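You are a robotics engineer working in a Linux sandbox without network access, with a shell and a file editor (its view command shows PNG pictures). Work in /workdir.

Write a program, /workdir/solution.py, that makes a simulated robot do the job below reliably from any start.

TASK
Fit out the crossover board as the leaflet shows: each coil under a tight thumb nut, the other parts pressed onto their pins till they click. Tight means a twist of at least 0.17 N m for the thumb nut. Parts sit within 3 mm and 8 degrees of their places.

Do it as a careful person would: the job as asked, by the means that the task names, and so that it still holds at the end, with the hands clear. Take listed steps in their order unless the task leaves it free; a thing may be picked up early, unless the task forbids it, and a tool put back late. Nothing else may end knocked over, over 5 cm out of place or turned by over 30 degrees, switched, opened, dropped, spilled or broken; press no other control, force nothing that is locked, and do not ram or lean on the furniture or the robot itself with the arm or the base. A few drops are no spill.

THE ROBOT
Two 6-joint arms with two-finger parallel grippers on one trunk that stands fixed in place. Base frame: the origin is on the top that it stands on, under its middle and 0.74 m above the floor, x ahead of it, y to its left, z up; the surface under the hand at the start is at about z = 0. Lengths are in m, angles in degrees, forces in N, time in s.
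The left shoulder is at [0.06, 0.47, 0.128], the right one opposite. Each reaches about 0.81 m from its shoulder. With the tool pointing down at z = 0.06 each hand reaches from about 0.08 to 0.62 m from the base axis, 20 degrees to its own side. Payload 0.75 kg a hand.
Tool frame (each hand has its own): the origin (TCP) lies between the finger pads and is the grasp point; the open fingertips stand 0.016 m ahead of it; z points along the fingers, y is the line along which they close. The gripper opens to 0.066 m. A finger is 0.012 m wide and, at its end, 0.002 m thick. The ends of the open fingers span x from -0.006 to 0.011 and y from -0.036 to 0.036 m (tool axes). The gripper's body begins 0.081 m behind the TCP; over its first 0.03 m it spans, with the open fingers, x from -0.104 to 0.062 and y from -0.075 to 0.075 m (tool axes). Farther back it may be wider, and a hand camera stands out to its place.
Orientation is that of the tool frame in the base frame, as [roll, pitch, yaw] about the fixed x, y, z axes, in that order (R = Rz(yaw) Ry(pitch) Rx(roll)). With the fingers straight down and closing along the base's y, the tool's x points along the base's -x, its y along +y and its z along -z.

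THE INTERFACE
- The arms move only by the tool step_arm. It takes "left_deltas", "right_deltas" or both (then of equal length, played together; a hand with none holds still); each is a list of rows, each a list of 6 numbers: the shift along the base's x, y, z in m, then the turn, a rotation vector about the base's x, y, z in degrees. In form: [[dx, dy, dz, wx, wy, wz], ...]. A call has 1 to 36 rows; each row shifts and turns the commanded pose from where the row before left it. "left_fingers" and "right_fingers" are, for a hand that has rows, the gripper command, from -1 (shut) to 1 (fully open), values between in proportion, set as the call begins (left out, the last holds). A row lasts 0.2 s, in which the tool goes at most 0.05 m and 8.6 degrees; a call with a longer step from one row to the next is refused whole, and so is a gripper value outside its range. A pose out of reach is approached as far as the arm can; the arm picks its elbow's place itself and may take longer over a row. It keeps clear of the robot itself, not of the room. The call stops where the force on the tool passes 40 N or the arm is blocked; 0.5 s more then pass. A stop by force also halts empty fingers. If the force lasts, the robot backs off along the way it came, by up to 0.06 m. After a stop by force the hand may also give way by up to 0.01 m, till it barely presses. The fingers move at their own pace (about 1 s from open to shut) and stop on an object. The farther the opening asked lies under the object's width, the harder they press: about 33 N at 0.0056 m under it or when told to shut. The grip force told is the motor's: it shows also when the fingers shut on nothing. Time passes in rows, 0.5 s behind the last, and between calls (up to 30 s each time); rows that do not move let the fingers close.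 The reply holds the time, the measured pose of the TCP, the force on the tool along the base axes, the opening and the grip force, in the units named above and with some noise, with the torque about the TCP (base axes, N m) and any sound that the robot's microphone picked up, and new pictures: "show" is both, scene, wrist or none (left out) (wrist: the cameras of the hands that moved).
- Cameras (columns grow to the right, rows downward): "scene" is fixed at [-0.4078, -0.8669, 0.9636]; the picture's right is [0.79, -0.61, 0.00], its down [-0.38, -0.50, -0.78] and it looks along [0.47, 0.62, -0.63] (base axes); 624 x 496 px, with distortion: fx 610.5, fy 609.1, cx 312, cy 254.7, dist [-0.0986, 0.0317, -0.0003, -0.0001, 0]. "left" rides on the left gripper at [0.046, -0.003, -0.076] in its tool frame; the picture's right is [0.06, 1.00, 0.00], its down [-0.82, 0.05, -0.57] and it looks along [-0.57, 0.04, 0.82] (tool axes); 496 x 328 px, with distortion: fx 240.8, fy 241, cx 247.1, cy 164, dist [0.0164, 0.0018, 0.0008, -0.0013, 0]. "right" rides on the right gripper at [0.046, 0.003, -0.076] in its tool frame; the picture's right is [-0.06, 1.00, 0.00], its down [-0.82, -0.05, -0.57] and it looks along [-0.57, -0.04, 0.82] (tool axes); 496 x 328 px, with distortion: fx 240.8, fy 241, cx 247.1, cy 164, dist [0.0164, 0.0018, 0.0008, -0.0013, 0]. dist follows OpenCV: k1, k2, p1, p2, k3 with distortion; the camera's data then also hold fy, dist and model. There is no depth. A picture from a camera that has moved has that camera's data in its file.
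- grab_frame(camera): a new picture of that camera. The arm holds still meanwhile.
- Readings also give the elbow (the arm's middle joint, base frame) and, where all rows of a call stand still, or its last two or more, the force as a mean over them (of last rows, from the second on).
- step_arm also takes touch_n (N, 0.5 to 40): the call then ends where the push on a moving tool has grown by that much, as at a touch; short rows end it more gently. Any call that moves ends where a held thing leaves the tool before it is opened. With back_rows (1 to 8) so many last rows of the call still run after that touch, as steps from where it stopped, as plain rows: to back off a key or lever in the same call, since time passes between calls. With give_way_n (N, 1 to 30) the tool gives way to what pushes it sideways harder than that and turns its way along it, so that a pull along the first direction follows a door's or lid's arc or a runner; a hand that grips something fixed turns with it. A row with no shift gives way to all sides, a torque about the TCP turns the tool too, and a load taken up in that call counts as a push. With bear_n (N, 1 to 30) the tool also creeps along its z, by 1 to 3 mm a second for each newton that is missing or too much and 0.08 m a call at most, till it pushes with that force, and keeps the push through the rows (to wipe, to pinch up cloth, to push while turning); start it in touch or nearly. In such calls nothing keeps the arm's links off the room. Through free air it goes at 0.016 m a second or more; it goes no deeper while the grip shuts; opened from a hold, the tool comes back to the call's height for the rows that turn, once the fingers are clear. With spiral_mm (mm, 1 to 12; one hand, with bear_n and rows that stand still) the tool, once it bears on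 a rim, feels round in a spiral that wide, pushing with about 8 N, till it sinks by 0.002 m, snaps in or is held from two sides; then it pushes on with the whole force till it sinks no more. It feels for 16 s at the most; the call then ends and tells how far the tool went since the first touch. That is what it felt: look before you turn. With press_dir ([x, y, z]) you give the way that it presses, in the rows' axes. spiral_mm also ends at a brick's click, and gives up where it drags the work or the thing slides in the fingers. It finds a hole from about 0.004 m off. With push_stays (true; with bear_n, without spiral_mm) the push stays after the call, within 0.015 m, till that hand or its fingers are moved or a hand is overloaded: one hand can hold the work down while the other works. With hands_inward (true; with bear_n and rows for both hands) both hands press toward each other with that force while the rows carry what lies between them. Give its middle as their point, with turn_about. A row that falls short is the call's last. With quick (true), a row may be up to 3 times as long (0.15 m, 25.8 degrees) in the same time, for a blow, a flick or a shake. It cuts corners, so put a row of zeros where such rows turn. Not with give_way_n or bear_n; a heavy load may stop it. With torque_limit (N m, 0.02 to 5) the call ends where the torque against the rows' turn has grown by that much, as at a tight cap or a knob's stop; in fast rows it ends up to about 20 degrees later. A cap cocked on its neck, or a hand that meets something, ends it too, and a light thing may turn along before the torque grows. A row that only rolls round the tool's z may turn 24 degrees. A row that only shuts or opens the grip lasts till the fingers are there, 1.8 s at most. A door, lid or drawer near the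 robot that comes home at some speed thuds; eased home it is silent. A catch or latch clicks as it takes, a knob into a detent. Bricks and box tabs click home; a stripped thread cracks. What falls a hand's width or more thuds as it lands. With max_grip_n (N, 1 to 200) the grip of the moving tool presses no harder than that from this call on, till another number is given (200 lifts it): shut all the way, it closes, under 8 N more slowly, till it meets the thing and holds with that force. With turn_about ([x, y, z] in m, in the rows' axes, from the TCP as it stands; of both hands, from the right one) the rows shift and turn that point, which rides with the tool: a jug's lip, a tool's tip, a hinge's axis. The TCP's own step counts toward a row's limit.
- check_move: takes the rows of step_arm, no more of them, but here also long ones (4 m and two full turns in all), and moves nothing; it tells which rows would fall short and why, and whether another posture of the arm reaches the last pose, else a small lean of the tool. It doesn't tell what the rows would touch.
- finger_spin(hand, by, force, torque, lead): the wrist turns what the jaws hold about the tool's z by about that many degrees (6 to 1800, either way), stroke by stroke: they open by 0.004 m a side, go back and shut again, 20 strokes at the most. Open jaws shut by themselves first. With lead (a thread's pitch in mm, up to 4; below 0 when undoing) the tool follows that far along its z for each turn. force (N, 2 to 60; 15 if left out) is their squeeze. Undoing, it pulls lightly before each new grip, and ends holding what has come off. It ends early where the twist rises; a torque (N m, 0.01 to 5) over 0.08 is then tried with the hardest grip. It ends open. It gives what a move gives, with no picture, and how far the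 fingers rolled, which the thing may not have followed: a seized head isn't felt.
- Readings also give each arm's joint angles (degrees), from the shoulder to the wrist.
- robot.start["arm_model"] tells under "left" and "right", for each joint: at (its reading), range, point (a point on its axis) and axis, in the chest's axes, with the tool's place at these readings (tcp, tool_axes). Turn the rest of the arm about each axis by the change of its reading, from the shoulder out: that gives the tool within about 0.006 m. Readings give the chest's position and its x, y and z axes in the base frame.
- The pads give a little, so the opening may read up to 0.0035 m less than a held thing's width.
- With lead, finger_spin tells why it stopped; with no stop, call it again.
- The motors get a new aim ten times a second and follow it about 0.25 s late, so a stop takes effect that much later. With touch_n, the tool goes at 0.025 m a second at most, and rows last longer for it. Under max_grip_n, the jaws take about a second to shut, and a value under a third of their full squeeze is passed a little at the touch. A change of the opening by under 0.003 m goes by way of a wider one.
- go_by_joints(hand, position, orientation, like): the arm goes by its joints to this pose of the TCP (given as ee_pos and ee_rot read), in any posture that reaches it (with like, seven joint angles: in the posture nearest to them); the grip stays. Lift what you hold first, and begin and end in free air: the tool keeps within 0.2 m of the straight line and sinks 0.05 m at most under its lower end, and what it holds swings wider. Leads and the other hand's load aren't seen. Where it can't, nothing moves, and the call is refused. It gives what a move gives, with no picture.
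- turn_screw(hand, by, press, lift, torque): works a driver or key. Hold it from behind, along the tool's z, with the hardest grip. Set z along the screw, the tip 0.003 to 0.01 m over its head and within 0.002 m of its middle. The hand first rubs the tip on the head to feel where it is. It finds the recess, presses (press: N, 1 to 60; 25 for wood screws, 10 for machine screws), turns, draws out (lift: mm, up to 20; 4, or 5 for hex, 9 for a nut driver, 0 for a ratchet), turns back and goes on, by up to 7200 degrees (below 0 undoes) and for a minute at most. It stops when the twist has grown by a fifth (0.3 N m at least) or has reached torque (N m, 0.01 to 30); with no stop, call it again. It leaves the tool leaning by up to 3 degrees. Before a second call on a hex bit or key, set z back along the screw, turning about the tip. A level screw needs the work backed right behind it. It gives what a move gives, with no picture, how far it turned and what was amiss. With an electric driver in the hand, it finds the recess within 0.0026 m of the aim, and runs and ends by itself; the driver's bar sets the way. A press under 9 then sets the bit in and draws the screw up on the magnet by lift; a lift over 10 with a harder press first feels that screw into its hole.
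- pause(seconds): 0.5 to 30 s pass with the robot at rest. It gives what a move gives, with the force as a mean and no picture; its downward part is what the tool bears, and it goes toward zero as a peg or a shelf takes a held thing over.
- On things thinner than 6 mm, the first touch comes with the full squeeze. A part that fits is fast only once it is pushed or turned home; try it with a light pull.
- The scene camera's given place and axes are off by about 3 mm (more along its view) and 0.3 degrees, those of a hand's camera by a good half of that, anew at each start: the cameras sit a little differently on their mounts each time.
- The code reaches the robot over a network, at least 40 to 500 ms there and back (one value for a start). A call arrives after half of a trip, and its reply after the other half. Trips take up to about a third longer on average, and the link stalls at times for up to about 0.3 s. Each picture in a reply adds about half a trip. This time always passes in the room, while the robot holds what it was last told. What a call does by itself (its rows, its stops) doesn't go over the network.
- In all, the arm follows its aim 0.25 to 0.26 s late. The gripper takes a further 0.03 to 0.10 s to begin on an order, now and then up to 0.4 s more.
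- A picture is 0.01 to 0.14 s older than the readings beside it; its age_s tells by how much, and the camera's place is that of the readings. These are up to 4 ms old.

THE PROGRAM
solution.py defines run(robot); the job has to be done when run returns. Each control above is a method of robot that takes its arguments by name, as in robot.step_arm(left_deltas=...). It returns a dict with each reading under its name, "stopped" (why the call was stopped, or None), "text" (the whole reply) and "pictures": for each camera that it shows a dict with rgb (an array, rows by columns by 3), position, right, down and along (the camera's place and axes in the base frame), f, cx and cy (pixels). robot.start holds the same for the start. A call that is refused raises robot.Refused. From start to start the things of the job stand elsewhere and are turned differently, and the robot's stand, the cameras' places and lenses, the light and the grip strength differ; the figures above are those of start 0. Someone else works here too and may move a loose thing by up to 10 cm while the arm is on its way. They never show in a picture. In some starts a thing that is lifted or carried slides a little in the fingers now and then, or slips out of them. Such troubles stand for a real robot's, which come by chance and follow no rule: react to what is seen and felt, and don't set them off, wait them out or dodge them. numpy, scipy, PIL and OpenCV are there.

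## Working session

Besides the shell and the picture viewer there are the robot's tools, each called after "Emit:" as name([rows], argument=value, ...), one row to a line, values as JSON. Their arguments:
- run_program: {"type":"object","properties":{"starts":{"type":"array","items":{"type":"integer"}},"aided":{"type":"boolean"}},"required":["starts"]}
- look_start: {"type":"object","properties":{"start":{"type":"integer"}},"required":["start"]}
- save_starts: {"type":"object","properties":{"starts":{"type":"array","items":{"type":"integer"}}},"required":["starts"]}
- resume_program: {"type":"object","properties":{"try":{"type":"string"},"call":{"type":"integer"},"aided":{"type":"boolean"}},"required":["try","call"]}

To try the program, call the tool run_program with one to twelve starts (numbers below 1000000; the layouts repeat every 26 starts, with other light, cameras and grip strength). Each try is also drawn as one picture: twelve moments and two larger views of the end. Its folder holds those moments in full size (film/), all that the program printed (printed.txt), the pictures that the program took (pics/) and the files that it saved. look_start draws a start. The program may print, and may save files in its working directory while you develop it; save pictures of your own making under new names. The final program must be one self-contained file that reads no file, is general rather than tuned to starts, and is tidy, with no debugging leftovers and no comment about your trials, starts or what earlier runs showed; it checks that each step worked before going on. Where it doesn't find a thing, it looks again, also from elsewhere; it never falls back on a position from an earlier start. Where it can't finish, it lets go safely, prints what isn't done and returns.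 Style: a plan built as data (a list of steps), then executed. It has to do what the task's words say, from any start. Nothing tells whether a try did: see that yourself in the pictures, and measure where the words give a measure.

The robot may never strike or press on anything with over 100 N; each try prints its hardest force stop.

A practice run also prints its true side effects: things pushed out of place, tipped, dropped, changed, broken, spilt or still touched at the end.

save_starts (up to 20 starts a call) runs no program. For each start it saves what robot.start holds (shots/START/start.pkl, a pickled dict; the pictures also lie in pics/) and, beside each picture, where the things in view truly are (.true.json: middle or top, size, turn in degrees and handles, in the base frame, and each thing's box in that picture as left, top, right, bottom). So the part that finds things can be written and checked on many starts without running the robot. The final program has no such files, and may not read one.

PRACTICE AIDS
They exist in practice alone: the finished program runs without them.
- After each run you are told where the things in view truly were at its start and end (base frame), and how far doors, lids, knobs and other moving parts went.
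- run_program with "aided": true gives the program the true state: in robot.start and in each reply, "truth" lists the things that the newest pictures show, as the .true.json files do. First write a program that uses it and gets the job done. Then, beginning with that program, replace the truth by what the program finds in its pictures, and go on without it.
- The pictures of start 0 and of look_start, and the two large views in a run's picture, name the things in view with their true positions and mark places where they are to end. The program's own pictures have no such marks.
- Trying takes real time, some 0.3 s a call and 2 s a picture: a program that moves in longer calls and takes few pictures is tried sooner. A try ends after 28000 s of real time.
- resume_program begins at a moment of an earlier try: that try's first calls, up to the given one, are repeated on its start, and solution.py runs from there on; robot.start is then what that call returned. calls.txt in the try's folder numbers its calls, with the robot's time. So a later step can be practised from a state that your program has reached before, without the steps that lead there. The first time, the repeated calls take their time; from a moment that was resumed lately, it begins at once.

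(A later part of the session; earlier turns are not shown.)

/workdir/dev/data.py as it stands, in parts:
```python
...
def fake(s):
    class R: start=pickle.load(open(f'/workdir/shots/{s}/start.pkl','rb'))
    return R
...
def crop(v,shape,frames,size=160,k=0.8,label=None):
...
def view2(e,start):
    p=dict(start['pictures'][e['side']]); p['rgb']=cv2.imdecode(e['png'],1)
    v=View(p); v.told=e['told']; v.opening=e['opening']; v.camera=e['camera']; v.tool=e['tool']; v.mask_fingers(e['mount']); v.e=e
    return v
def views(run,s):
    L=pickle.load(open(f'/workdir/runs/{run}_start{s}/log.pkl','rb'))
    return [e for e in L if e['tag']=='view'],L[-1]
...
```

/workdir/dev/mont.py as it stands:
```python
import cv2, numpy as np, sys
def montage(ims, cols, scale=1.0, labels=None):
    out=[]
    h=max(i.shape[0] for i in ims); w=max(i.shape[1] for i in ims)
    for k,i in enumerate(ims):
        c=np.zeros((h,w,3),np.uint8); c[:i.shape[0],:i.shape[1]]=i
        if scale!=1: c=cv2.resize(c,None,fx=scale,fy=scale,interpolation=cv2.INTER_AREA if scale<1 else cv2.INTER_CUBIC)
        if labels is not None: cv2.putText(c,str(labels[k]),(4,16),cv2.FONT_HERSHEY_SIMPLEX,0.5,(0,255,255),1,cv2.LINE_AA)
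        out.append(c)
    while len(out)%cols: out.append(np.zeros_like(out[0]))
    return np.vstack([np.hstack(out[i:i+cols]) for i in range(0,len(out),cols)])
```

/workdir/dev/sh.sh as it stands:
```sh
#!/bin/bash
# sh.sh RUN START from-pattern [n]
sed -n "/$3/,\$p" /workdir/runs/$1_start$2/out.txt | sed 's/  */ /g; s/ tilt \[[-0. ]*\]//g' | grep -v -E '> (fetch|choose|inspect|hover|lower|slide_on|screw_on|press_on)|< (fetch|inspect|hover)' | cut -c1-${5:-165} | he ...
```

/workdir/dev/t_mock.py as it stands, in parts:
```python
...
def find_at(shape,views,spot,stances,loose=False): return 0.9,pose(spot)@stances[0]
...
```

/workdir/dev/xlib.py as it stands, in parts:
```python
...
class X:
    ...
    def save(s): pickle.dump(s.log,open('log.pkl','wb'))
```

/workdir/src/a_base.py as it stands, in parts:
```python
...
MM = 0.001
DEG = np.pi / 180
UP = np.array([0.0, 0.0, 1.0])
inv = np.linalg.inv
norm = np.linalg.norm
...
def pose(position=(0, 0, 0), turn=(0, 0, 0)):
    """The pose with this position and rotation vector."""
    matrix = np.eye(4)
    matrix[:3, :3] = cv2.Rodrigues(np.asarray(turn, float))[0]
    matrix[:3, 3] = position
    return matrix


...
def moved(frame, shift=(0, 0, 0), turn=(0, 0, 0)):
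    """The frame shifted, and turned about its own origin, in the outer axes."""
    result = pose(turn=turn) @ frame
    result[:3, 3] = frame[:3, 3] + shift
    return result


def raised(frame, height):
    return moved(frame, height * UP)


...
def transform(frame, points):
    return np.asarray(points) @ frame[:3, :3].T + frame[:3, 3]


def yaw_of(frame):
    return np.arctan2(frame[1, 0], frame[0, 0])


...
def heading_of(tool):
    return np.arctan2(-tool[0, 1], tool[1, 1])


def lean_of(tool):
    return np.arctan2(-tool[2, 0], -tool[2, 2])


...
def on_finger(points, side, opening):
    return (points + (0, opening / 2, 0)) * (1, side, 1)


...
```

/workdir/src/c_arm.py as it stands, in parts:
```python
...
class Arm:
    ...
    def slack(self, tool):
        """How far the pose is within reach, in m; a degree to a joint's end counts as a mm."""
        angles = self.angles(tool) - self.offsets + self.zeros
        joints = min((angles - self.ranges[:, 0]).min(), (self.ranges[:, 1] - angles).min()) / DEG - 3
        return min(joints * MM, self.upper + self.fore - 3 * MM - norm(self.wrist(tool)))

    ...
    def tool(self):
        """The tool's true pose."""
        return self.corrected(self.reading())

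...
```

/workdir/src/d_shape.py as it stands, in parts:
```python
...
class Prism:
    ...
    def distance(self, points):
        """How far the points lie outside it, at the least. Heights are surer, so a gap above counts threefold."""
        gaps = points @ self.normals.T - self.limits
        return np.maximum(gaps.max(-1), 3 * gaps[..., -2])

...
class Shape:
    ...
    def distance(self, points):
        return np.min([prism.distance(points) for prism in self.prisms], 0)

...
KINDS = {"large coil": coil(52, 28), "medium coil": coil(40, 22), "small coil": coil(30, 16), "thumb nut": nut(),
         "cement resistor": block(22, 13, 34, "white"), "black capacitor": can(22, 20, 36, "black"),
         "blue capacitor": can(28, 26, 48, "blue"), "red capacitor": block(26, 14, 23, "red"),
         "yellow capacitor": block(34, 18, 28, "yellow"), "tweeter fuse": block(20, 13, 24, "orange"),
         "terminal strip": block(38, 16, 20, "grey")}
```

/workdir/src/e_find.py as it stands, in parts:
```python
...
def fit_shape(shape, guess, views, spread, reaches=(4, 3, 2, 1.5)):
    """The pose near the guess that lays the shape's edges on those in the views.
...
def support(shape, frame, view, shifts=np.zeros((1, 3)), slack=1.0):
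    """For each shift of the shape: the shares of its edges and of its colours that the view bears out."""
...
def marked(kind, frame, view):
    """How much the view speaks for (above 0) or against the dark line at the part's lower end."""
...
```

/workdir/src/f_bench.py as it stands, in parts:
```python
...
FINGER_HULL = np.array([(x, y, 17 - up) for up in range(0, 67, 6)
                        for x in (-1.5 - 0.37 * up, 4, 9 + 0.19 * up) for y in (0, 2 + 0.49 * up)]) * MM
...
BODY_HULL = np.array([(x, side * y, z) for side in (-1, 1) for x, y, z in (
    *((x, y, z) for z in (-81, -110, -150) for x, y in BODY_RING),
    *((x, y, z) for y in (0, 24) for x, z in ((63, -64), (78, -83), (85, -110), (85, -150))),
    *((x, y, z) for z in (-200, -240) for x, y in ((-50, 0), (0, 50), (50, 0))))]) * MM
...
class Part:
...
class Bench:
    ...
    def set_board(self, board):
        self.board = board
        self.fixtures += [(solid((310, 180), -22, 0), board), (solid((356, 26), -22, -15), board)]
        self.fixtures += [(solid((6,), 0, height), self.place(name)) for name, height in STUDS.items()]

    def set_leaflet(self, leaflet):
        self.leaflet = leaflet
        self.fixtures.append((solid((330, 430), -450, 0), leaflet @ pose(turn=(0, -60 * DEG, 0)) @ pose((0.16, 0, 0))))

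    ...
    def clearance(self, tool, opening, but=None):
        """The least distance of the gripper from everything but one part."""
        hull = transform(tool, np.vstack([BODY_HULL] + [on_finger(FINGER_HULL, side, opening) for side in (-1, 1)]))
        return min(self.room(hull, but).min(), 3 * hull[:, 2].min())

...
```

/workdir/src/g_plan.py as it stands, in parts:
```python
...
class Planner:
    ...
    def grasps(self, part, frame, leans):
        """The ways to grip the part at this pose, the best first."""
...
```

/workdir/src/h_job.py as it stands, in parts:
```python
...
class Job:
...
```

View /workdir/runs/021_start19/film.png

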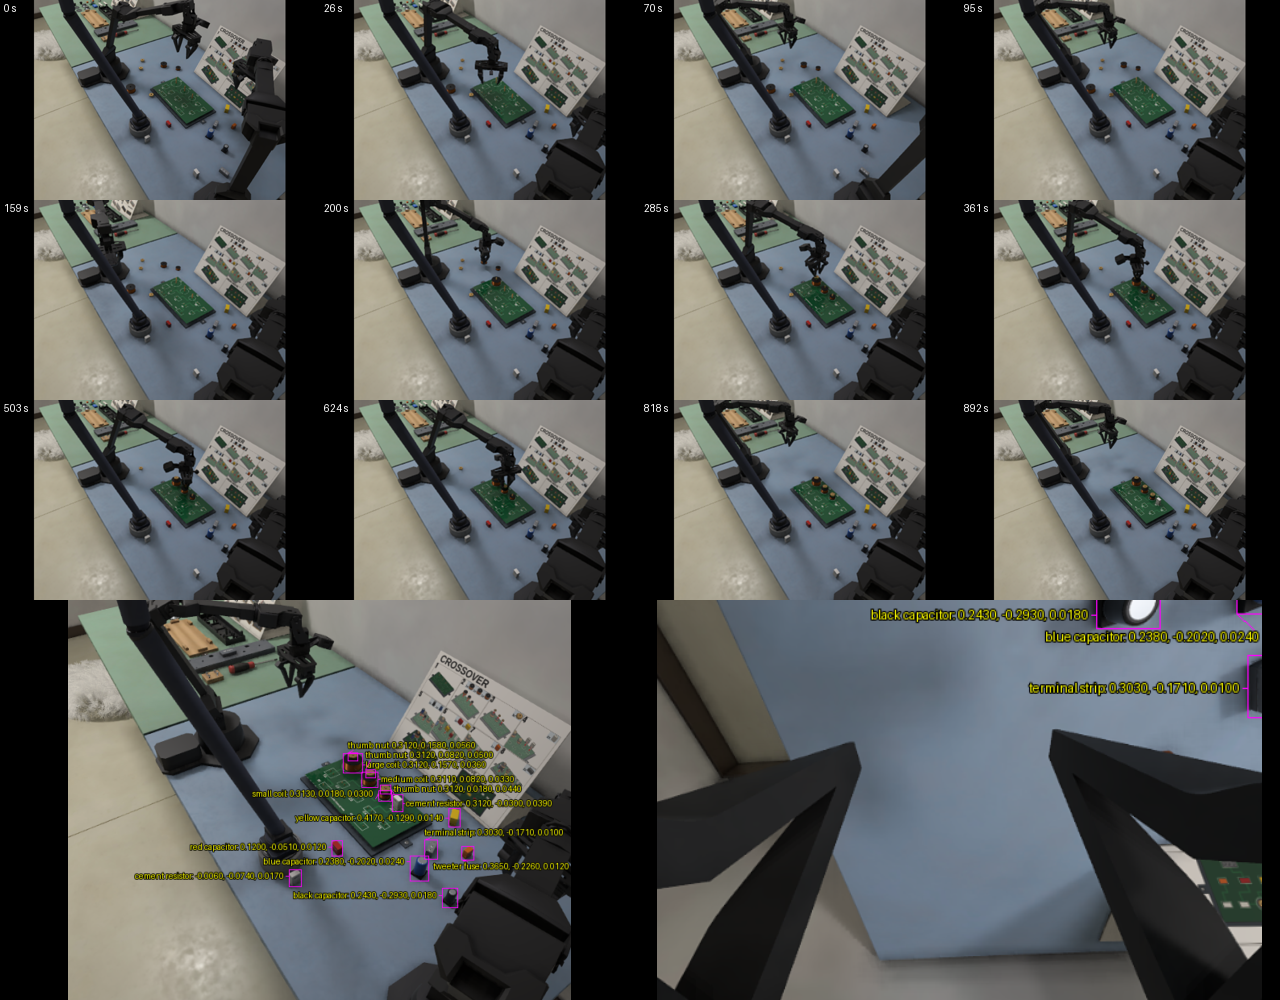

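```bash
cd /workdir/dev; cat > t_tmp.py <<'E'
from data import *
R=fake(19); job=Job(R); b=job.bench
V,E=views('021',19)
b.set_board(E['B']); b.set_leaflet(E['leaflet'])
for n,f,pl in V[-1]['parts']: b.parts.append(Part(n,f,place=pl))
p=[p for p in b.parts if p.name=='cement resistor' and not p.place][0]
pl=job.planner
cost=pl.cost
def c2(grasp,part,frame):
    t=grasp.tool(frame)
    hull=transform(t,np.vstack([BODY_HULL] + [on_finger(FINGER_HULL, side, grasp.opening) for side in (-1, 1)]))
    D=np.array([sh.distance(transform(inv(f),hull)) for sh,f in b.fixtures]); i,j=np.unravel_index(D.argmin(),D.shape)
    if grasp.arm.side=='right': print('h %.0f lean %.0f z %.0f slack %.0f room %.0f'%(heading_of(t)/DEG,lean_of(t)/DEG,t[2,3]*1000,1000*min(grasp.arm.slack(t),grasp.arm.slack(raised(t,0.04))),1000*b.clearance(t,grasp.opening,part)),i,transform(inv(t),hull[j])*1000)
    return cost(grasp,part,frame)
pl.cost=c2
G=pl.grasps(p,p.frame,(0,15,30,45,-15,-30)); print(len(G))
E
OMP_NUM_THREADS=1 python3 t_tmp.py; cd ..; grep -l "start19" -r runs/*/calls.txt 2>/dev/null | head; ls runs | grep "start19"
```

```text
h 90 lean 0 z 47 slack 31 room 24 9 [ -1.5 -12.   17. ]
h 90 lean 0 z 61 slack 32 room 30 13 [-8.16 12.   -1.  ]
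h 90 lean 15 z 48 slack 38 room 21 9 [  9. -12.  17.]
h 90 lean 15 z 62 slack 40 room 29 13 [-8.16 12.   -1.  ]
h 90 lean 30 z 48 slack 22 room 21 9 [  9. -12.  17.]
h 90 lean 30 z 62 slack 24 room 30 13 [ -1.5 -12.   17. ]
h 90 lean 45 z 48 slack 15 room 24 9 [  9. -12.  17.]
h 90 lean 45 z 62 slack 16 room 30 13 [-1.5 12.  17. ]
h 90 lean -15 z 46 slack 19 room 19 9 [ -1.5 -12.   17. ]
h 90 lean -15 z 60 slack 19 room 28 13 [-8.16 12.   -1.  ]
h 90 lean -30 z 45 slack -16 room 13 13 [-14.82  12.   -19.  ]
h 90 lean -30 z 59 slack -19 room 22 13 [-10.38  12.    -7.  ]
h -180 lean 0 z 47 slack 31 room 8 13 [  4.   -30.26  -7.  ]
h -180 lean 0 z 61 slack 32 room 14 13 [  4.   -24.38   5.  ]
h -180 lean 15 z 48 slack 25 room 9 13 [  4.   -30.26  -7.  ]
h -180 lean 15 z 62 slack 25 room 14 13 [  4.   -24.38   5.  ]
h -180 lean 30 z 48 slack 15 room 9 13 [  4.  -33.2 -13. ]
h -180 lean 30 z 62 slack 14 room 13 13 [  4.   -24.38   5.  ]
h -180 lean 45 z 48 slack -4 room 10 13 [ -8.16 -27.32  -1.  ]
h -180 lean 45 z 62 slack -6 room 13 13 [  4.   -24.38   5.  ]
h -180 lean -15 z 46 slack 36 room 8 13 [  4.   -30.26  -7.  ]
h -180 lean -15 z 60 slack 37 room 14 13 [  4.   -24.38   5.  ]
h -180 lean -30 z 45 slack 37 room 9 13 [  4.   -30.26  -7.  ]
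h -180 lean -30 z 59 slack 39 room 14 13 [  4.   -24.38   5.  ]
h -90 lean 0 z 47 slack 23 room 24 9 [ -1.5 -12.   17. ]
h -90 lean 0 z 61 slack 23 room 28 13 [ 12.42 -12.    -1.  ]
h -90 lean 15 z 48 slack 19 room 21 9 [  9. -12.  17.]
h -90 lean 15 z 62 slack 20 room 28 13 [ 12.42 -12.    -1.  ]
h -90 lean 30 z 48 slack -12 room 17 9 [  9. -12.  17.]
h -90 lean 30 z 62 slack -15 room 24 13 [ 13.56 -12.    -7.  ]
h -90 lean 45 z 48 slack -46 room -3 12 [ 78.   0. -83.]
h -90 lean 45 z 62 slack -48 room 15 12 [ 63.   0. -64.]
h -90 lean -15 z 46 slack 30 room 22 9 [ -1.5 -12.   17. ]
h -90 lean -15 z 60 slack 30 room 27 13 [  9. -12.  17.]
h -90 lean -30 z 45 slack 21 room 23 9 [ -1.5 -12.   17. ]
h -90 lean -30 z 59 slack 23 room 29 13 [  9. -12.  17.]
h 0 lean 0 z 47 slack 31 room 8 13 [ 4.   30.26 -7.  ]
h 0 lean 0 z 61 slack 32 room 14 13 [ 4.   24.38  5.  ]
h 0 lean 15 z 48 slack 36 room 9 13 [ 4.   30.26 -7.  ]
h 0 lean 15 z 62 slack 37 room 14 13 [ 4.   24.38  5.  ]
h 0 lean 30 z 48 slack 37 room 9 13 [  4.   33.2 -13. ]
h 0 lean 30 z 62 slack 39 room 13 13 [ 4.   24.38  5.  ]
h 0 lean 45 z 48 slack 36 room 10 13 [-8.16 27.32 -1.  ]
h 0 lean 45 z 62 slack 38 room 13 13 [ 4.   24.38  5.  ]
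h 0 lean -15 z 46 slack 24 room 8 13 [ 4.   30.26 -7.  ]
h 0 lean -15 z 60 slack 25 room 14 13 [ 4.   24.38  5.  ]
h 0 lean -30 z 45 slack 14 room 9 13 [ 4.   30.26 -7.  ]
h 0 lean -30 z 59 slack 13 room 14 13 [ 4.   24.38  5.  ]
67
010_start19
020_start19
021_start19
```

```bash
cd /workdir/dev; sed -i "s/p.name=='cement resistor' and not p.place\]/p.name=='cement resistor' and p.frame[0,3]<0.03]/" t_tmp.py; OMP_NUM_THREADS=1 python3 t_tmp.py; python3 - <<'E'
from PIL import Image
im=Image.open('/workdir/shots/19/pics/000_scene.png').convert('RGB'); print(im.size)
im.crop((200,220,360,400)).resize((800,900),Image.LANCZOS).point(lambda v:int(255*(v/255)**0.6)).save('/workdir/v/a.png')
E
```

```text
h 3 lean 0 z 25 slack 41 room -19 2 [  30.   77. -150.]
h 3 lean 0 z 39 slack 43 room -23 2 [  30.   77. -150.]
h 3 lean 15 z 26 slack 45 room -16 2 [-30.  77. -81.]
h 3 lean 15 z 40 slack 47 room -12 2 [-30.  77. -81.]
h 3 lean 30 z 26 slack 42 room -10 2 [-30.  77. -81.]
h 3 lean 30 z 40 slack 44 room -14 2 [-30.  77. -81.]
h 3 lean 45 z 26 slack 36 room -5 0 [-14.82  31.64 -19.  ]
h 3 lean 45 z 40 slack 38 room -3 2 [-55.  60. -81.]
h 3 lean -15 z 24 slack 41 room -22 2 [ 30.  77. -81.]
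h 3 lean -15 z 38 slack 43 room -23 2 [ 30.  77. -81.]
h 3 lean -30 z 23 slack 45 room -10 1 [ 21.54  46.34 -49.  ]
h 3 lean -30 z 37 slack 46 room -10 1 [ 21.54  46.34 -49.  ]
h 93 lean -0 z 25 slack 41 room -6 2 [ -80.   40. -150.]
h 93 lean -0 z 39 slack 43 room -11 2 [ -80.   40. -150.]
h 93 lean 15 z 26 slack 20 room -20 2 [-105.   20. -110.]
h 93 lean 15 z 40 slack 23 room -21 2 [-105.   20. -110.]
h 93 lean 30 z 26 slack -1 room 4 2 [-105.   20.  -81.]
h 93 lean 30 z 40 slack 2 room 4 2 [-105.   20.  -81.]
h 93 lean 45 z 26 slack -8 room 17 0 [ -1.5 -16.5  17. ]
h 93 lean 45 z 40 slack -8 room 17 0 [ -1.5 -16.5  17. ]
h 93 lean -15 z 24 slack 39 room -14 2 [   0.   50. -240.]
h 93 lean -15 z 38 slack 39 room -14 2 [  -0.   50. -240.]
h 93 lean -30 z 23 slack 23 room -17 1 [-25.92 -16.5  -49.  ]
h 93 lean -30 z 37 slack 21 room -17 1 [-25.92 -16.5  -49.  ]
h -177 lean -0 z 25 slack 41 room -19 2 [  -0.  -77. -110.]
h -177 lean -0 z 39 slack 43 room -23 2 [ -0. -77. -81.]
h -177 lean 15 z 26 slack 41 room -18 2 [-30. -77. -81.]
h -177 lean 15 z 40 slack 43 room -22 2 [-30. -77. -81.]
h -177 lean 30 z 26 slack 45 room -11 1 [-25.92 -46.34 -49.  ]
h -177 lean 30 z 40 slack 47 room -8 2 [-55. -60. -81.]
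h -177 lean 45 z 26 slack 40 room -7 0 [  4.   -37.52 -31.  ]
h -177 lean 45 z 40 slack 42 room -7 1 [-25.92 -46.34 -49.  ]
h -177 lean -15 z 24 slack 45 room -20 2 [ 30. -77. -81.]
h -177 lean -15 z 38 slack 48 room -17 2 [ 30. -77. -81.]
h -177 lean -30 z 23 slack 41 room -7 0 [ 15.84 -31.64 -19.  ]
h -177 lean -30 z 37 slack 43 room -8 2 [ 30. -77. -81.]
h -87 lean 0 z 25 slack -2 room -19 2 [ 78.  -0. -83.]
h -87 lean 0 z 39 slack -2 room -21 2 [ 78.  -0. -83.]
h -87 lean 15 z 26 slack -3 room -29 1 [ 63.   0. -64.]
h -87 lean 15 z 40 slack -3 room -15 1 [ 63.   0. -64.]
h -87 lean 30 z 26 slack -3 room -25 1 [ 63.   0. -64.]
h -87 lean 30 z 40 slack -3 room -25 1 [ 63.  -0. -64.]
h -87 lean 45 z 26 slack -3 room -27 0 [ 63.   0. -64.]
h -87 lean 45 z 40 slack -3 room -19 1 [ 63.   0. -64.]
h -87 lean -15 z 24 slack 1 room 3 2 [ 78.   0. -83.]
h -87 lean -15 z 38 slack 1 room 4 2 [  85.  -24. -110.]
h -87 lean -30 z 23 slack -2 room 16 0 [ 9.  16.5 17. ]
h -87 lean -30 z 37 slack 1 room 16 0 [ 9.  16.5 17. ]
0
(624, 496)
```

View /workdir/v/a.png

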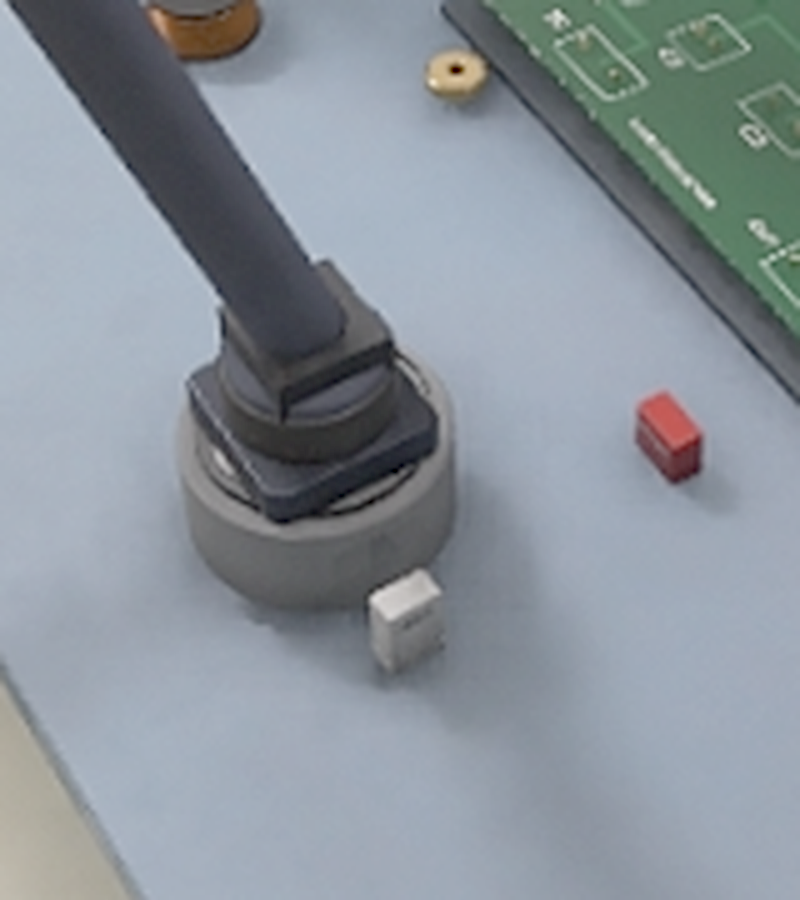

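```bash
cd /workdir; dev/sh.sh 021 21 "DROP medium" 400 150 | grep -v " look \|^ *[0-9.]* [0-9]*\. [lr] \|settle" | head -90
```

```text
 299.6 DROP medium coil [384.2 98.7 117.7]
 299.6 ! slide_on dropped
 299.6 > recover
 301.5 > lose medium coil@[469.5 405.3 -0.9] yaw 4.5 [382.1 98.4 115.4]
 327.6 > survey
 412.8 > survey
 503.2 ! fetch it was not found
 503.2 ! slide_on it was not found
 503.2 < attempt False
 503.2 RESULT slide on the medium coil at L2 False
 503.2 > give_up
 503.2 > recover
 511.6 > withdraw None
 520.5 > attempt slide on the thumb nut at L1
 520.5 move left cost 0.9 lean -0 w25 last cpu 1.2
 525.0 find_at 1.00 [399.3 266. 0.1] yaw -11.9 moved [-0.3 -0.9 -0. ]
 525.0 > grip G(left w25 c0.9) thumb nut@[399.3 266. 0.1] yaw -11.9
 542.3 DROP thumb nut [391.6 235.6 117.9]
 542.3 ! slide_on dropped
 542.3 > recover
 544.1 > lose thumb nut@[399.3 266. 0.1] yaw -11.9 [390.7 235.3 117.7]
 568.5 found thumb nut@[314.3 237.3 -0.3] yaw 5.6
 568.5 found medium coil@[387.7 68.1 22.1] yaw -12.7
 577.7 > examine thumb nut@[314.3 237.3 -0.3] yaw 5.6
 605.2 find_fallen 4 [314.3 236.6 0. ] yaw -90.3 tumbles 0
 605.2 TRUTH [0.312, 0.238, 0.007] -173.0 0
 605.2 > examine medium coil@[387.7 68.1 22.1] yaw -12.7
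 636.0 find_fallen 4 None
 636.0 TRUTH [0.383, 0.099, 0.061] 32.0 0
 636.0 move left cost 1.2 lean 0 w25 last cpu 0.5
 646.5 find_at 1.00 [314. 237.1 -0. ] yaw -87.9 moved [-0.2 0.5 -0. ]
 646.5 > grip G(left w25 c1.1) thumb nut@[314. 237.1 -0. ] yaw -87.9
 659.3 print 146 [ 0.4 -0.1 -0.1 -0.2 0.1 0. ]
 659.3 > feel_in left [363.4 105.7 78.8] yaw 134.6 tilt [0.3 0.1] ((0, 0, 0), (0, 0, 0), (0.0015, 0.0000, 0), (-0.0013, 0.0007, 0), (0.0009, -0.0012, 
 681.2 < feel_in True
 683.0 > leave_on left [363. 106. 56.] yaw -90.5 L1
 683.0 > release left
 689.0 find_at 0.48 [376.4 93.6 56. ] yaw -88.0 moved [ 13.4 -12.4 -0. ]
 692.8 find_at 0.44 [375.2 93. 56. ] yaw -90.5 moved [ 12.2 -13. 0. ]
 692.8 > lose thumb nut@[363. 106. 56.] yaw -90.5 [363. 106. 62.5]
 713.9 found medium coil@[482. 85.4 -0.5] yaw 0.4
 713.9 ! inspect it was not where it had been
 713.9 ! leave_on it was not where it had been
 713.9 ! slide_on it was not where it had been
 713.9 > recover
 723.0 > examine medium coil@[482. 85.4 -0.5] yaw 0.4
 748.2 find_fallen 4 [481.8 85.2 0. ] yaw 77.0 tumbles 0
 748.2 TRUTH [0.481, 0.088, 0.011] 137.0 180
 748.2 move left cost 0.9 lean 0 w25 last cpu 1.0
 760.1 find_at 1.00 [350.7 406.4 0.2] yaw -8.5 moved [-0.3 -0.7 -0. ]
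 760.1 > grip G(left w25 c0.9) thumb nut@[350.7 406.4 0.2] yaw -8.5
 772.0 print 151 [ 0.3 -0.5 -0. -0. 0.2 0. ]
 772.0 > feel_in left [363.6 105.7 78. ] yaw 126.9 tilt [ 0.4 -0.1] ((0, 0, 0), (0, 0, 0), (0.0015, 0.0000, 0), (-0.0013, 0.0007, 0), (0.0009, -0.0012
 809.9 < feel_in True
 811.5 > leave_on left [363. 106. 56.] yaw -30.5 L1
 811.5 > release left
 818.2 find_at 1.00 [362.8 106.5 56. ] yaw -30.3 moved [-0.2 0.5 0. ]
 818.2 < attempt True
 818.2 RESULT slide on the thumb nut at L1 True
 818.2 > attempt tighten the thumb nut at L1
 818.2 > tighten tighten the thumb nut at L1
 951.5 > pull_tight left
 956.3 < pull_tight True
 956.3 > release left
 960.2 < attempt True
 960.2 RESULT tighten the thumb nut at L1 True
 960.2 > attempt slide on the thumb nut at L2
 960.2 move left cost 1.0 lean -0 w25 last cpu 0.5
 967.4 find_at 1.00 [443.4 330.4 0.1] yaw -7.6 moved [ 0.1 -0.7 -0.1]
 967.4 > grip G(left w25 c1.0) thumb nut@[443.4 330.4 0.1] yaw -7.6
 984.0 DROP thumb nut [361.6 28.7 96.8]
 984.0 ! slide_on dropped
 984.0 > recover
 986.0 > lose thumb nut@[443.4 330.4 0.1] yaw -7.6 [361.1 29. 96.4]
1008.1 found thumb nut@[331.1 -31.8 21.8] yaw 7.2
1008.1 found thumb nut@[328.2 9.1 34.3] yaw 105.2 tilt [ 16. -55.]
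1016.2 > examine thumb nut@[331.1 -31.8 21.8] yaw 7.2
```

```bash
cd /workdir; dev/sh.sh 021 3 "attempt press on the cement resistor at R2" 75 140
```

```text
1054.5 > attempt press on the cement resistor at R2
1054.5 move right cost 0.7 lean -0 w13 last cpu 0.1
1059.4 391. r 14 o66 [ 478.9 -318.6 95. ] t [ 0.1 -0.1] h99.7 F 1.9 -0.2 -1.5 Tz -0.05 w65.9 0.0 
1059.4 392. look 55
1059.4 find_at 0.82 [ 482.3 -323.5 0.3] yaw 102.2 moved [ 2. -4.3 0. ]
1059.4 > grip G(right w13 c0.4) cement resistor@[ 482.3 -323.5 0.3] yaw 102.2
1062.4 393. r 8 o24 [ 481.7 -320.8 58.4] t [-0.1 -0. ] h102.3 F 1.7 1.1 -1.0 Tz -0.03 w24.2 0.1 
1062.4 settle [ 0.1 -0.7 -0.4 0. -0.1 -0.1] -> [ 0.1 -0.7 -0.4 0. -0.1 -0.1] 0
1065.5 394. r 11 [ 482.2 -322.8 25.1] t [-0.1 0. ] h102.2 F 2.5 1.3 -0.7 Tz 0.03 w24.2 0.0 
1067.4 395. r 5 [ 482.3 -322.7 25.3] t [-0. 0.] h102.3 F 1.7 1.0 -2.1 Tz -0.01 w24.2 0.0 
1069.2 396. r 5 [ 482.4 -322.6 25.4] t [-0. 0.] h102.2 F -0.8 -0.5 -3.2 Tz 0.07 w24.2 0.0 
1071.2 397. r 5 [ 482. -321.7 25.4] t [-0. 0.] h102.2 F -0.5 0.6 -1.5 Tz 0.01 w24.2 0.0 
1071.2 settle [-0.3 1.2 0.2 -0. -0.1 0. ] -> [-0.1 0.1 -0.1 -0. -0. 0. ] 3
1072.4 398. r 1 o0 [ 482.1 -321.7 25.5] t [-0. 0.] h102.2 F 1.6 -0.4 0.1 Tz -0.01 w11.8 31.9 
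1074.9 399. r 8 [ 482.6 -321.4 55.2] t [0.1 0. ] h102.3 F 5.0 1.1 -0.8 Tz 0.01 w11.8 32.2 
1078.9 400. r 15 [ 358.4 -119.5 71.7] t [ 0. -0.] h90.5 F 0.2 1.7 -0.9 Tz 0.0 w11.8 32.3 
1078.9 401. look 56
1078.9 print 133 [ 0.6 0.2 -0.2 0.1 0.2 0. ]
1078.9 > feel_in right [ 359.6 -120.6 47.4] yaw -89.5 tilt [ 0.2 -0. ] ((0, 0, 0), (0, 0, 0), (0.0015, 0.0000, 0), (-0.0013, 0.0007, 0), (0.
1081.9 402. r 7 [ 360.6 -121.1 57.2] t [ 0.1 -0.2] h90.3 F 1.8 0.7 -0.5 Tz 0.0 w11.8 31.7 
1083.7 403. r 5 [ 359.6 -120.6 55.6] t [ 0.1 -0. ] h90.5 F 5.7 6.1 -0.6 Tz 0.05 w11.8 31.8 
1083.7 settle [-1. 0.5 0.2 0.2 -0.1 0.2] -> [ 0. 0. 1.8 -0. -0.1 -0. ] 1
1085.8 404. r 6 [ 360.4 -120.5 53. ] t [0.5 0.3] h90.5 F 0.6 1.8 5.9 Tz 0.03 w11.7 31.7 
1087.6 405. r 5 [ 360.5 -119.8 58.1] t [0.5 0.5] h90.4 F 1.6 2.8 -2.9 Tz 0.07 w11.7 31.7 
1089.4 406. r 5 [ 360.5 -119.9 58.9] t [ 0.2 -0. ] h90.4 F 1.0 1.4 0.1 Tz 0.05 w11.7 31.5 
1091.2 407. r 5 [ 359.6 -120.8 57. ] t [0.2 0.1] h90.4 F -0.4 0.5 -1.7 Tz 0.01 w11.7 32.1 
1091.2 settle [-0.9 -0.7 -1.5 -0. -0. 0.1] -> [ 0. 0.2 0.4 -0.1 -0. 0.1] 1
1093.5 408. r 7 [ 359.8 -120.8 52.9] t [0.5 0.2] h90.5 F -0.1 -0.2 5.2 Tz -0.02 w11.7 31.7 
1095.3 409. r 5 [ 359.1 -121.4 58.2] t [0.6 0.4] h90.4 F 4.6 5.8 0.6 Tz 0.0 w11.7 31.4 
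1097.2 410. r 5 [ 359.8 -120.5 58.2] t [ 0.3 -0. ] h90.4 F 2.0 2.8 -0.1 Tz 0.0 w11.7 31.6 
1099.0 411. r 5 [ 360.7 -121.5 58. ] t [ 0.2 -0.1] h90.5 F 2.0 3.3 -0.6 Tz 0.03 w11.7 32.7 
1099.0 settle [ 1.3 -0.1 -0.8 -0. 0.1 0.1] -> [ 0.4 0.9 -0.6 0.1 -0. -0. ] 1
1101.3 412. r 7 [ 361.8 -120.6 52.8] t [0.4 0.2] h90.5 F -2.3 -3.4 6.0 Tz 0.02 w11.7 32.2 
1103.2 413. r 5 [ 361.3 -120.7 56.1] t [0.4 0.3] h90.4 F 1.6 0.6 -1.1 Tz 0.04 w11.7 32.0 
1105.0 414. r 5 [ 359.9 -120.1 57. ] t [0.4 0.1] h90.4 F 4.9 4.7 0.7 Tz -0.01 w11.7 32.4 
1106.8 415. r 5 [ 358.1 -119.7 57.1] t [ 0.1 -0. ] h90.7 F 1.0 0.9 -1.5 Tz 0.02 w11.7 32.1 
1106.8 settle [-1.6 0.2 0.4 -0.1 0.2 0.1] -> [ 0.2 -0.2 0.3 -0. -0.1 -0.2] 1
1109.1 416. r 7 [ 358.4 -119.7 52.9] t [0.4 0.2] h90.6 F 0.7 0.3 8.2 Tz 0.05 w11.7 31.6 
1110.9 417. r 5 [ 358.4 -119.4 57.5] t [0.4 0.3] h90.6 F 0.0 0.6 -1.0 Tz 0.03 w11.7 32.0 
1112.7 418. r 5 [ 360.2 -121.1 57.2] t [ 0.1 -0.1] h90.5 F 5.5 5.1 -0.1 Tz 0.02 w11.7 33.0 
1112.7 settle [ 0.3 -0.7 0.2 0.1 -0.1 -0. ] -> [ 0.3 -0.7 0.2 0.1 -0.1 -0. ] 0
1115.0 419. r 7 [ 361.1 -120.9 53. ] t [0.4 0.2] h90.5 F 1.4 2.0 8.8 Tz 0.0 w11.7 31.8 
1116.9 420. r 5 [ 360.5 -121.1 58.4] t [0.4 0.4] h90.4 F 1.6 1.2 -0.8 Tz 0.01 w11.7 31.7 
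1118.8 421. r 5 [ 359.2 -118.9 57.6] t [ 0.2 -0. ] h90.4 F 1.2 0.7 -1.6 Tz 0.02 w11.7 31.7 
1118.8 settle [ 0.1 -0.2 -0.2 -0. -0. 0.1] -> [ 0.1 -0.2 -0.2 -0. -0. 0.1] 0
1121.0 422. r 7 [ 359.4 -118.6 52.9] t [0.5 0.3] h90.4 F 1.4 2.1 8.8 Tz -0.04 w11.7 32.4 
1122.8 423. r 5 [ 359.5 -118.4 57.3] t [0.6 0.5] h90.4 F 1.1 1.5 -0.8 Tz 0.04 w11.7 31.5 
1124.7 424. r 5 [ 358.3 -121.9 56.3] t [ 0.2 -0.2] h90.5 F 2.6 2.6 -1.1 Tz -0.04 w11.7 31.9 
1124.7 settle [ 1. -0.1 1. 0.2 -0. -0. ] -> [ 1. -0.1 1. 0.2 -0. -0. ] 0
1126.9 425. r 7 [ 359.7 -120.8 52.9] t [0.4 0.4] h90.6 F -2.8 -2.1 7.6 Tz -0.04 w11.7 32.1 
1128.8 426. r 5 [ 360.4 -119.6 57.1] t [0.5 0.5] h90.7 F 1.3 2.0 -1.5 Tz 0.06 w11.7 32.0 
1130.6 427. r 5 [ 361.2 -119. 57.6] t [0.1 0.1] h90.7 F 2.9 4.0 -1.1 Tz 0.02 w11.7 32.5 
1130.6 settle [-0.6 -0.5 -0.2 -0.1 -0.1 -0.2] -> [-0.6 -0.5 -0.2 -0.1 -0.1 -0.2] 0
1132.8 428. r 7 [ 361.9 -118.4 53. ] t [0.6 0.4] h90.7 F 3.5 5.1 8.6 Tz -0.03 w11.7 32.1 
1134.7 429. r 5 [ 361.7 -118.2 58.1] t [0.7 0.6] h90.7 F 1.6 2.6 -0.8 Tz 0.01 w11.7 32.0 
1136.5 430. r 5 [ 357.1 -121.5 56.6] t [ 0.3 -0.1] h90.6 F -2.9 -2.7 -1.8 Tz 0.06 w11.7 31.9 
1138.3 431. r 5 [ 358.4 -122.2 57.5] t [ 0.1 -0.1] h90.4 F -0.4 0.7 -0.9 Tz -0.02 w11.7 32.4 
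1140.1 432. r 5 [ 358.2 -121.7 57.8] t [ 0.2 -0.1] h90.4 F -0.6 -0.1 -1.0 Tz -0.07 w11.7 31.9 
1140.1 settle [ 1.2 0.3 0.7 0.1 0.1 -0.1] -> [ 0.1 0.5 -0.4 0.1 -0. 0.1] 2
1142.4 433. r 7 [ 358.1 -120.1 53. ] t [0.5 0.3] h90.4 F -5.1 -5.4 5.5 Tz -0.04 w11.7 31.9 
1144.2 434. r 5 [ 358.8 -119.5 57.8] t [0.5 0.5] h90.4 F 2.8 4.0 -1.5 Tz 0.04 w11.7 31.8 
1146.1 435. r 5 [ 362.5 -119.8 57.3] t [ 0.2 -0. ] h90.5 F 2.7 2.4 -0.8 Tz 0.0 w11.7 32.2 
1146.1 settle [-0.2 -0.9 0.1 -0. -0. -0. ] -> [-0.2 -0.9 0.1 -0. -0. -0. ] 0
1148.3 436. r 7 [ 363. -118.8 53. ] t [0.5 0.3] h90.6 F 0.9 1.6 8.1 Tz -0.03 w11.7 32.0 
1150.1 437. r 5 [ 363.8 -117.7 58.7] t [0.6 0.5] h90.6 F 1.4 3.3 -0.7 Tz 0.0 w11.7 32.4 
1152.4 438. r 6 [ 357.5 -120.8 56.9] t [0.2 0.1] h90.6 F -3.0 -2.6 -2.9 Tz 0.03 w11.7 32.4 
1154.3 439. r 5 [ 357.8 -118.7 57.5] t [ 0.2 -0. ] h90.6 F 2.0 2.2 -1.1 Tz 0.01 w11.7 31.8 
1154.3 settle [-0.3 1.5 0.5 -0.1 -0. -0.1] -> [-0.5 -0.6 -0.1 -0. -0. -0.1] 1
1156.5 440. r 7 [ 358.9 -117.4 52.8] t [0.6 0.4] h90.3 F 0.3 1.5 6.1 Tz 0.02 w11.7 32.2 
1158.4 441. r 5 [ 360.1 -116.4 58. ] t [0.7 0.6] h90.3 F 4.4 5.7 0.0 Tz 0.01 w11.7 31.9 
1160.5 442. r 6 [ 361.1 -122.5 57.4] t [ 0.3 -0. ] h90.5 F -4.6 -4.6 -1.2 Tz 0.03 w11.7 32.2 
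1160.5 settle [ 0.1 -0.3 0. -0. 0.1 -0. ] -> [ 0.1 -0.3 0. -0. 0.1 -0. ] 0
1162.7 443. r 7 [ 362.3 -121.9 53.1] t [0.4 0.3] h90.5 F -4.2 -3.4 4.6 Tz 0.01 w11.7 32.5 
1164.6 444. r 5 [ 362.4 -121. 58.1] t [0.5 0.4] h90.5 F 1.4 1.8 -1.4 Tz 0.04 w11.7 32.2 
1166.4 445. r 5 [ 359.9 -117.7 58.3] t [0.2 0.1] h90.3 F 2.4 3.4 -0.3 Tz 0.02 w11.7 32.5 
```

```bash
cd /workdir/dev; cat > t_tmp.py <<'E'
from data import *
V,E=views('021',3); e=V[55]; v=view2(e,E['start']); k=KINDS['cement resistor']
f0=[f for n,f,p in e['parts'] if n=='cement resistor' and not p][0]
ims=[]
for yaws in ((0,-12,12),):
    st=[moved(f0,-f0[:3,3],y*DEG*UP) for y in yaws]
    s,f=find_at(k.shape,[v],f0[:3,3],st); print(s,f[:3,3]*1000,yaw_of(f)/DEG)
    ims.append(crop(v,k.shape,[f],400,0.9)); 
s,f=find_at(k.shape,[v],f0[:3,3],[moved(f0,-f0[:3,3],y*DEG*UP) for y in (0,-4,4,-8,8)]); print(s,f[:3,3]*1000,yaw_of(f)/DEG)
best=[]
for dx in np.arange(-4,4.1,1):
  for dy in np.arange(-6,6.1,1):
    g=fit_shape(k.shape,moved(f,(dx*MM,dy*MM,0)),[v],np.r_[np.array([4,4,0.3])*MM,np.array([0.01,0.01,8])*DEG],(2,1.5,1.5)); ed,c=support(k.shape,g,v); best.append(((ed*(0.3+0.7*c))[0],g))
best.sort(key=lambda b:-b[0])
for s,g in best[:60:6]: print('%.2f'%s,g[:3,3]*1000,yaw_of(g)/DEG)
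ims.append(crop(v,k.shape,[best[0][1]],400,0.9))
cv2.imwrite('/workdir/v/a.png',np.hstack(ims))
print([t for t in e['truth'] if t['name']=='cement resistor'])
E
OMP_NUM_THREADS=1 python3 t_tmp.py; cd ..; grep -h "find_at" runs/021_start{1,3,4,7,15,16,19}/out.txt | awk '{print $3}' | sort | uniq -c | head -50
```

```text
0.8202329434087949 [ 482.27 -323.49    0.29] 102.20069753218706
0.8105092776073409 [ 481.29 -319.49    0.33] 99.7260190330172
0.87 [ 481.21 -318.84    0.36] 100.51528440652386
0.82 [ 482.24 -323.51    0.34] 101.86033382289834
0.82 [ 482.28 -323.6     0.34] 102.02073908598125
0.81 [ 481.3  -319.49    0.37] 99.70819078488772
0.81 [ 481.18 -319.08    0.35] 99.57661702846005
0.81 [ 481.28 -319.55    0.38] 99.57744025682928
0.81 [ 481.27 -319.52    0.38] 99.64227401846227
0.80 [ 482.28 -324.09    0.34] 101.50058455159838
0.71 [ 483.49 -322.98    0.34] 95.52934920679245
0.63 [ 481.78 -316.57    0.33] 98.72949350212839
[{'name': 'cement resistor', 'centre': [0.482, -0.323, 0.017], 'size': [0.022, 0.013, 0.034], 'yaw': -81.0, 'tilt': 0, 'foot_top_z': [0.0, 0.034]}, {'name': 'cement resistor', 'centre': [0.362, -0.08, 0.039], 'size': [0.022, 0.013, 0.034], 'yaw': -90.0, 'tilt': 0, 'foot_top_z': [0.022, 0.056]}]
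      1 0.79
      1 0.80
      3 0.81
      2 0.82
      3 0.84
      2 0.85
      5 0.86
      5 0.87
      4 0.88
      3 0.89
      5 0.90
      5 0.91
      5 0.92
      3 0.93
      9 0.94
     11 0.95
     15 0.96
     22 0.97
     24 0.98
     33 0.99
     63 1.00
```

View /workdir/v/a.png

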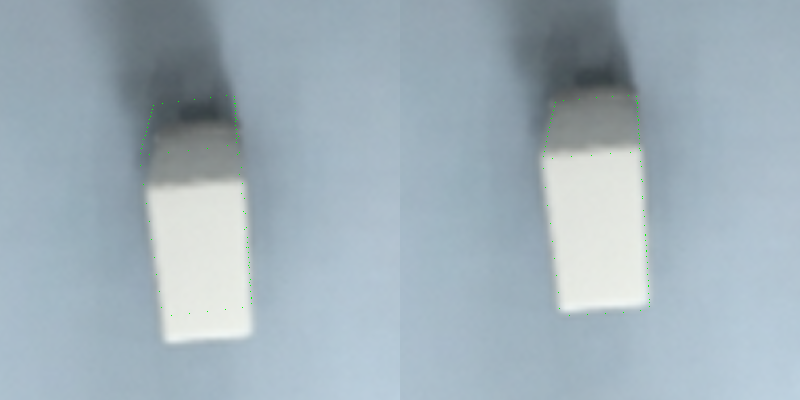

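```bash
cd /workdir; F='grep -v  -E " look | [0-9]+\. [lr] |settle|print|feel_in|release|^ *[0-9.]* ! (fetch|press_on|hover|grip)"'; dev/sh.sh 021 21 "1016.2.*examine" 400 170 | eval $F | head -40; echo ======; dev/sh.sh 021 23 "DROP red" 900 170 | eval $F | head -60
```

```text
1016.2 > examine thumb nut@[331.1 -31.8 21.8] yaw 7.2
1042.0 find_fallen 4 [330.8 -30.6 22. ] yaw -128.5 tumbles 0
1042.0 TRUTH [0.331, -0.03, 0.029] -117.0 0
1042.0 TRUTH [0.329, 0.005, 0.035] 17.0 90
1042.0 > examine thumb nut@[328.2 9.1 34.3] yaw 105.2 tilt [ 16. -55.]
1082.4 find_fallen 4 [328.5 10. 34.4] yaw -80.2 tilt [ 12.5 -55.9] tumbles 1
1082.4 TRUTH [0.331, -0.03, 0.029] -117.0 0
1082.4 TRUTH [0.329, 0.005, 0.035] 17.0 90
1082.4 move left cost 7.3 lean 0 w25 last cpu 0.2
1091.4 find_at 1.00 [331.1 -31.4 22. ] yaw -129.7 moved [ 0.3 -0.8 0. ]
1091.4 > grip G(left w25 c7.2) thumb nut@[331.1 -31.4 22. ] yaw -129.7
1116.1 > leave_on left [362.4 30. 50. ] yaw -150.5 L2
1122.1 find_at 0.98 [362.8 30.4 50. ] yaw -153.2 moved [0.4 0.4 0. ]
1122.1 < attempt True
1122.1 RESULT slide on the thumb nut at L2 True
1122.1 > attempt tighten the thumb nut at L2
1122.1 > tighten tighten the thumb nut at L2
1261.5 > pull_tight left
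1270.2 < pull_tight True
1274.3 < attempt True
1274.3 RESULT tighten the thumb nut at L2 True
1274.3 > withdraw None
1281.5 cpu 153.299978148
======
 752.2 DROP red capacitor [ 407.7 -268.2 119.2]
 752.2 ! press_on dropped
 752.2 > recover
 756.1 > lose red capacitor@[ 449.6 -363.6 0. ] yaw -13.8 [ 406.7 -268.8 118.3]
 779.2 found red capacitor@[ 332.1 -292.9 -0.3] yaw 17.6
 779.2 > examine red capacitor@[ 332.1 -292.9 -0.3] yaw 17.6
 811.0 find_fallen 4 [ 333.2 -293.1 0. ] yaw 18.1 tumbles 0
 811.0 TRUTH [0.334, -0.292, 0.012] 18.0 180
 811.0 move right cost 13.9 lean 0 w14 last cpu 2.0
 823.5 find_at 0.92 [ 332.4 -293.4 0.1] yaw 17.8 moved [-0.8 -0.3 0.1]
 823.5 > grip G(right w14 c13.7) red capacitor@[ 332.4 -293.4 0.1] yaw 17.8
 948.1 ! press_on it did not click
 948.1 > recover
 952.9 > set_down right [257.3 -2. 22. ] yaw 59.5
 965.9 > examine red capacitor@[257.5 -2.8 22. ] yaw 59.5
 991.5 find_fallen 4 [258.3 -2.9 22. ] yaw 60.6 tumbles 0
 991.5 TRUTH [0.258, -0.001, 0.034] 60.0 180
 991.5 move right cost 0.2 lean 0 w14 last cpu 0.1
1000.1 find_at 0.88 [257.8 -3.2 22.1] yaw 60.0 moved [-0.5 -0.2 0.1]
1000.1 > grip G(right w14 c0.0) red capacitor@[257.8 -3.2 22.1] yaw 60.0
1113.2 ! press_on it did not click
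1113.2 > recover
1117.8 > set_down right [257.3 -2. 22. ] yaw 59.6 tilt [ 0.1 -0. ]
1130.5 > examine red capacitor@[257.9 -1.9 22. ] yaw 59.6 tilt [ 0.1 -0. ]
1152.5 find_fallen 4 [258.4 -1.7 22. ] yaw 60.4 tumbles 0
1152.5 TRUTH [0.259, 0.0, 0.034] 60.0 180
1152.5 move right cost 0.2 lean 0 w14 last cpu 0.1
1161.3 find_at 0.92 [257.8 -1.6 22. ] yaw 62.7 moved [-0.7 0.1 0. ]
1161.3 > grip G(right w14 c0.0) red capacitor@[257.8 -1.6 22. ] yaw 62.7
1273.6 ! press_on it did not click
1273.6 > recover
1278.2 > set_down right [257.3 -2. 22. ] yaw 59.8
1290.9 > examine red capacitor@[257.9 -1.8 22. ] yaw 59.8
1314.9 find_fallen 4 [258.1 -2.1 22. ] yaw 60.8 tumbles 0
1314.9 move right cost 0.2 lean 0 w14 last cpu 0.1
1324.6 find_at 0.91 [257.9 -2.6 22.1] yaw 61.6 moved [-0.2 -0.5 0.1]
1324.6 > grip G(right w14 c0.0) red capacitor@[257.9 -2.6 22.1] yaw 61.6
1430.1 ! press_on it did not click
1430.1 > recover
1434.7 > set_down right [257.3 -2. 22. ] yaw 59.7
1449.9 > examine red capacitor@[258.1 -1.5 22. ] yaw 59.7
1475.0 find_fallen 4 [259.1 -1.2 22. ] yaw 60.4 tumbles 0
1475.0 TRUTH [0.259, 0.001, 0.034] 60.0 180
1475.0 move right cost 0.2 lean 0 w14 last cpu 0.1
1483.5 find_at 0.88 [258.7 -1.7 22.1] yaw 61.6 moved [-0.5 -0.6 0.1]
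1483.5 > grip G(right w14 c0.0) red capacitor@[258.7 -1.7 22.1] yaw 61.6
1590.6 ! press_on it did not click
1590.6 > recover
1595.2 > set_down right [257.3 -2. 22. ] yaw 59.8
1608.1 > examine red capacitor@[258.6 -1.4 22. ] yaw 59.8
1630.3 find_fallen 4 [259.2 -0.6 22. ] yaw 60.2 tumbles 0
1630.3 TRUTH [0.26, 0.001, 0.034] 60.0 180
1630.3 move right cost 0.2 lean 0 w14 last cpu 0.1
1639.0 find_at 0.89 [258.7 -1.3 22.1] yaw 61.9 moved [-0.5 -0.6 0.1]
1639.0 > grip G(right w14 c0.0) red capacitor@[258.7 -1.3 22.1] yaw 61.9
1743.9 ! press_on it did not click
1743.9 > recover
1748.5 > set_down right [257.3 -2. 22. ] yaw 59.7
1761.2 > examine red capacitor@[258.3 0.1 22. ] yaw 59.7
1794.3 find_fallen 4 [259. 0.6 22. ] yaw 61.0 tumbles 0
```

```bash
cd /workdir/dev; cat > t_tmp.py <<'E'
from data import *
V,E=views('021',23); k=KINDS['red capacitor']; ims=[]
n=0
for e in V:
    if 'examine' in e['by'] or ('inspect' in e['by'] and 'fetch' in e['by']):
        T=[t for t in e['truth'] or [] if t['name']=='red capacitor']
        f=[f for nm,f,p in e['parts'] if nm=='red capacitor']
        if not T or not f: continue
        v=view2(e,E['start']); f=f[0]
        if norm((v.tool-f)[:2,3])>0.07: continue
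        s,g=find_at(k.shape,[v],f[:3,3],[moved(f,-f[:3,3])])
        if g is None: continue
        up=marked(k,g,v); dn=marked(k,g@pose(2*k.shape.middle,(np.pi,0,0)),v)
        im=crop(v,k.shape,[g],200,0.9,label='t%d %.2f %.2f'%(T[0]['tilt'],up,dn)); ims.append(im)
        if len(ims)==12: break
cv2.imwrite('/workdir/v/a.png',np.vstack([np.hstack(ims[:6]),np.hstack(ims[6:12])]))
E
OMP_NUM_THREADS=1 python3 t_tmp.py
```

```text
(no output)
```

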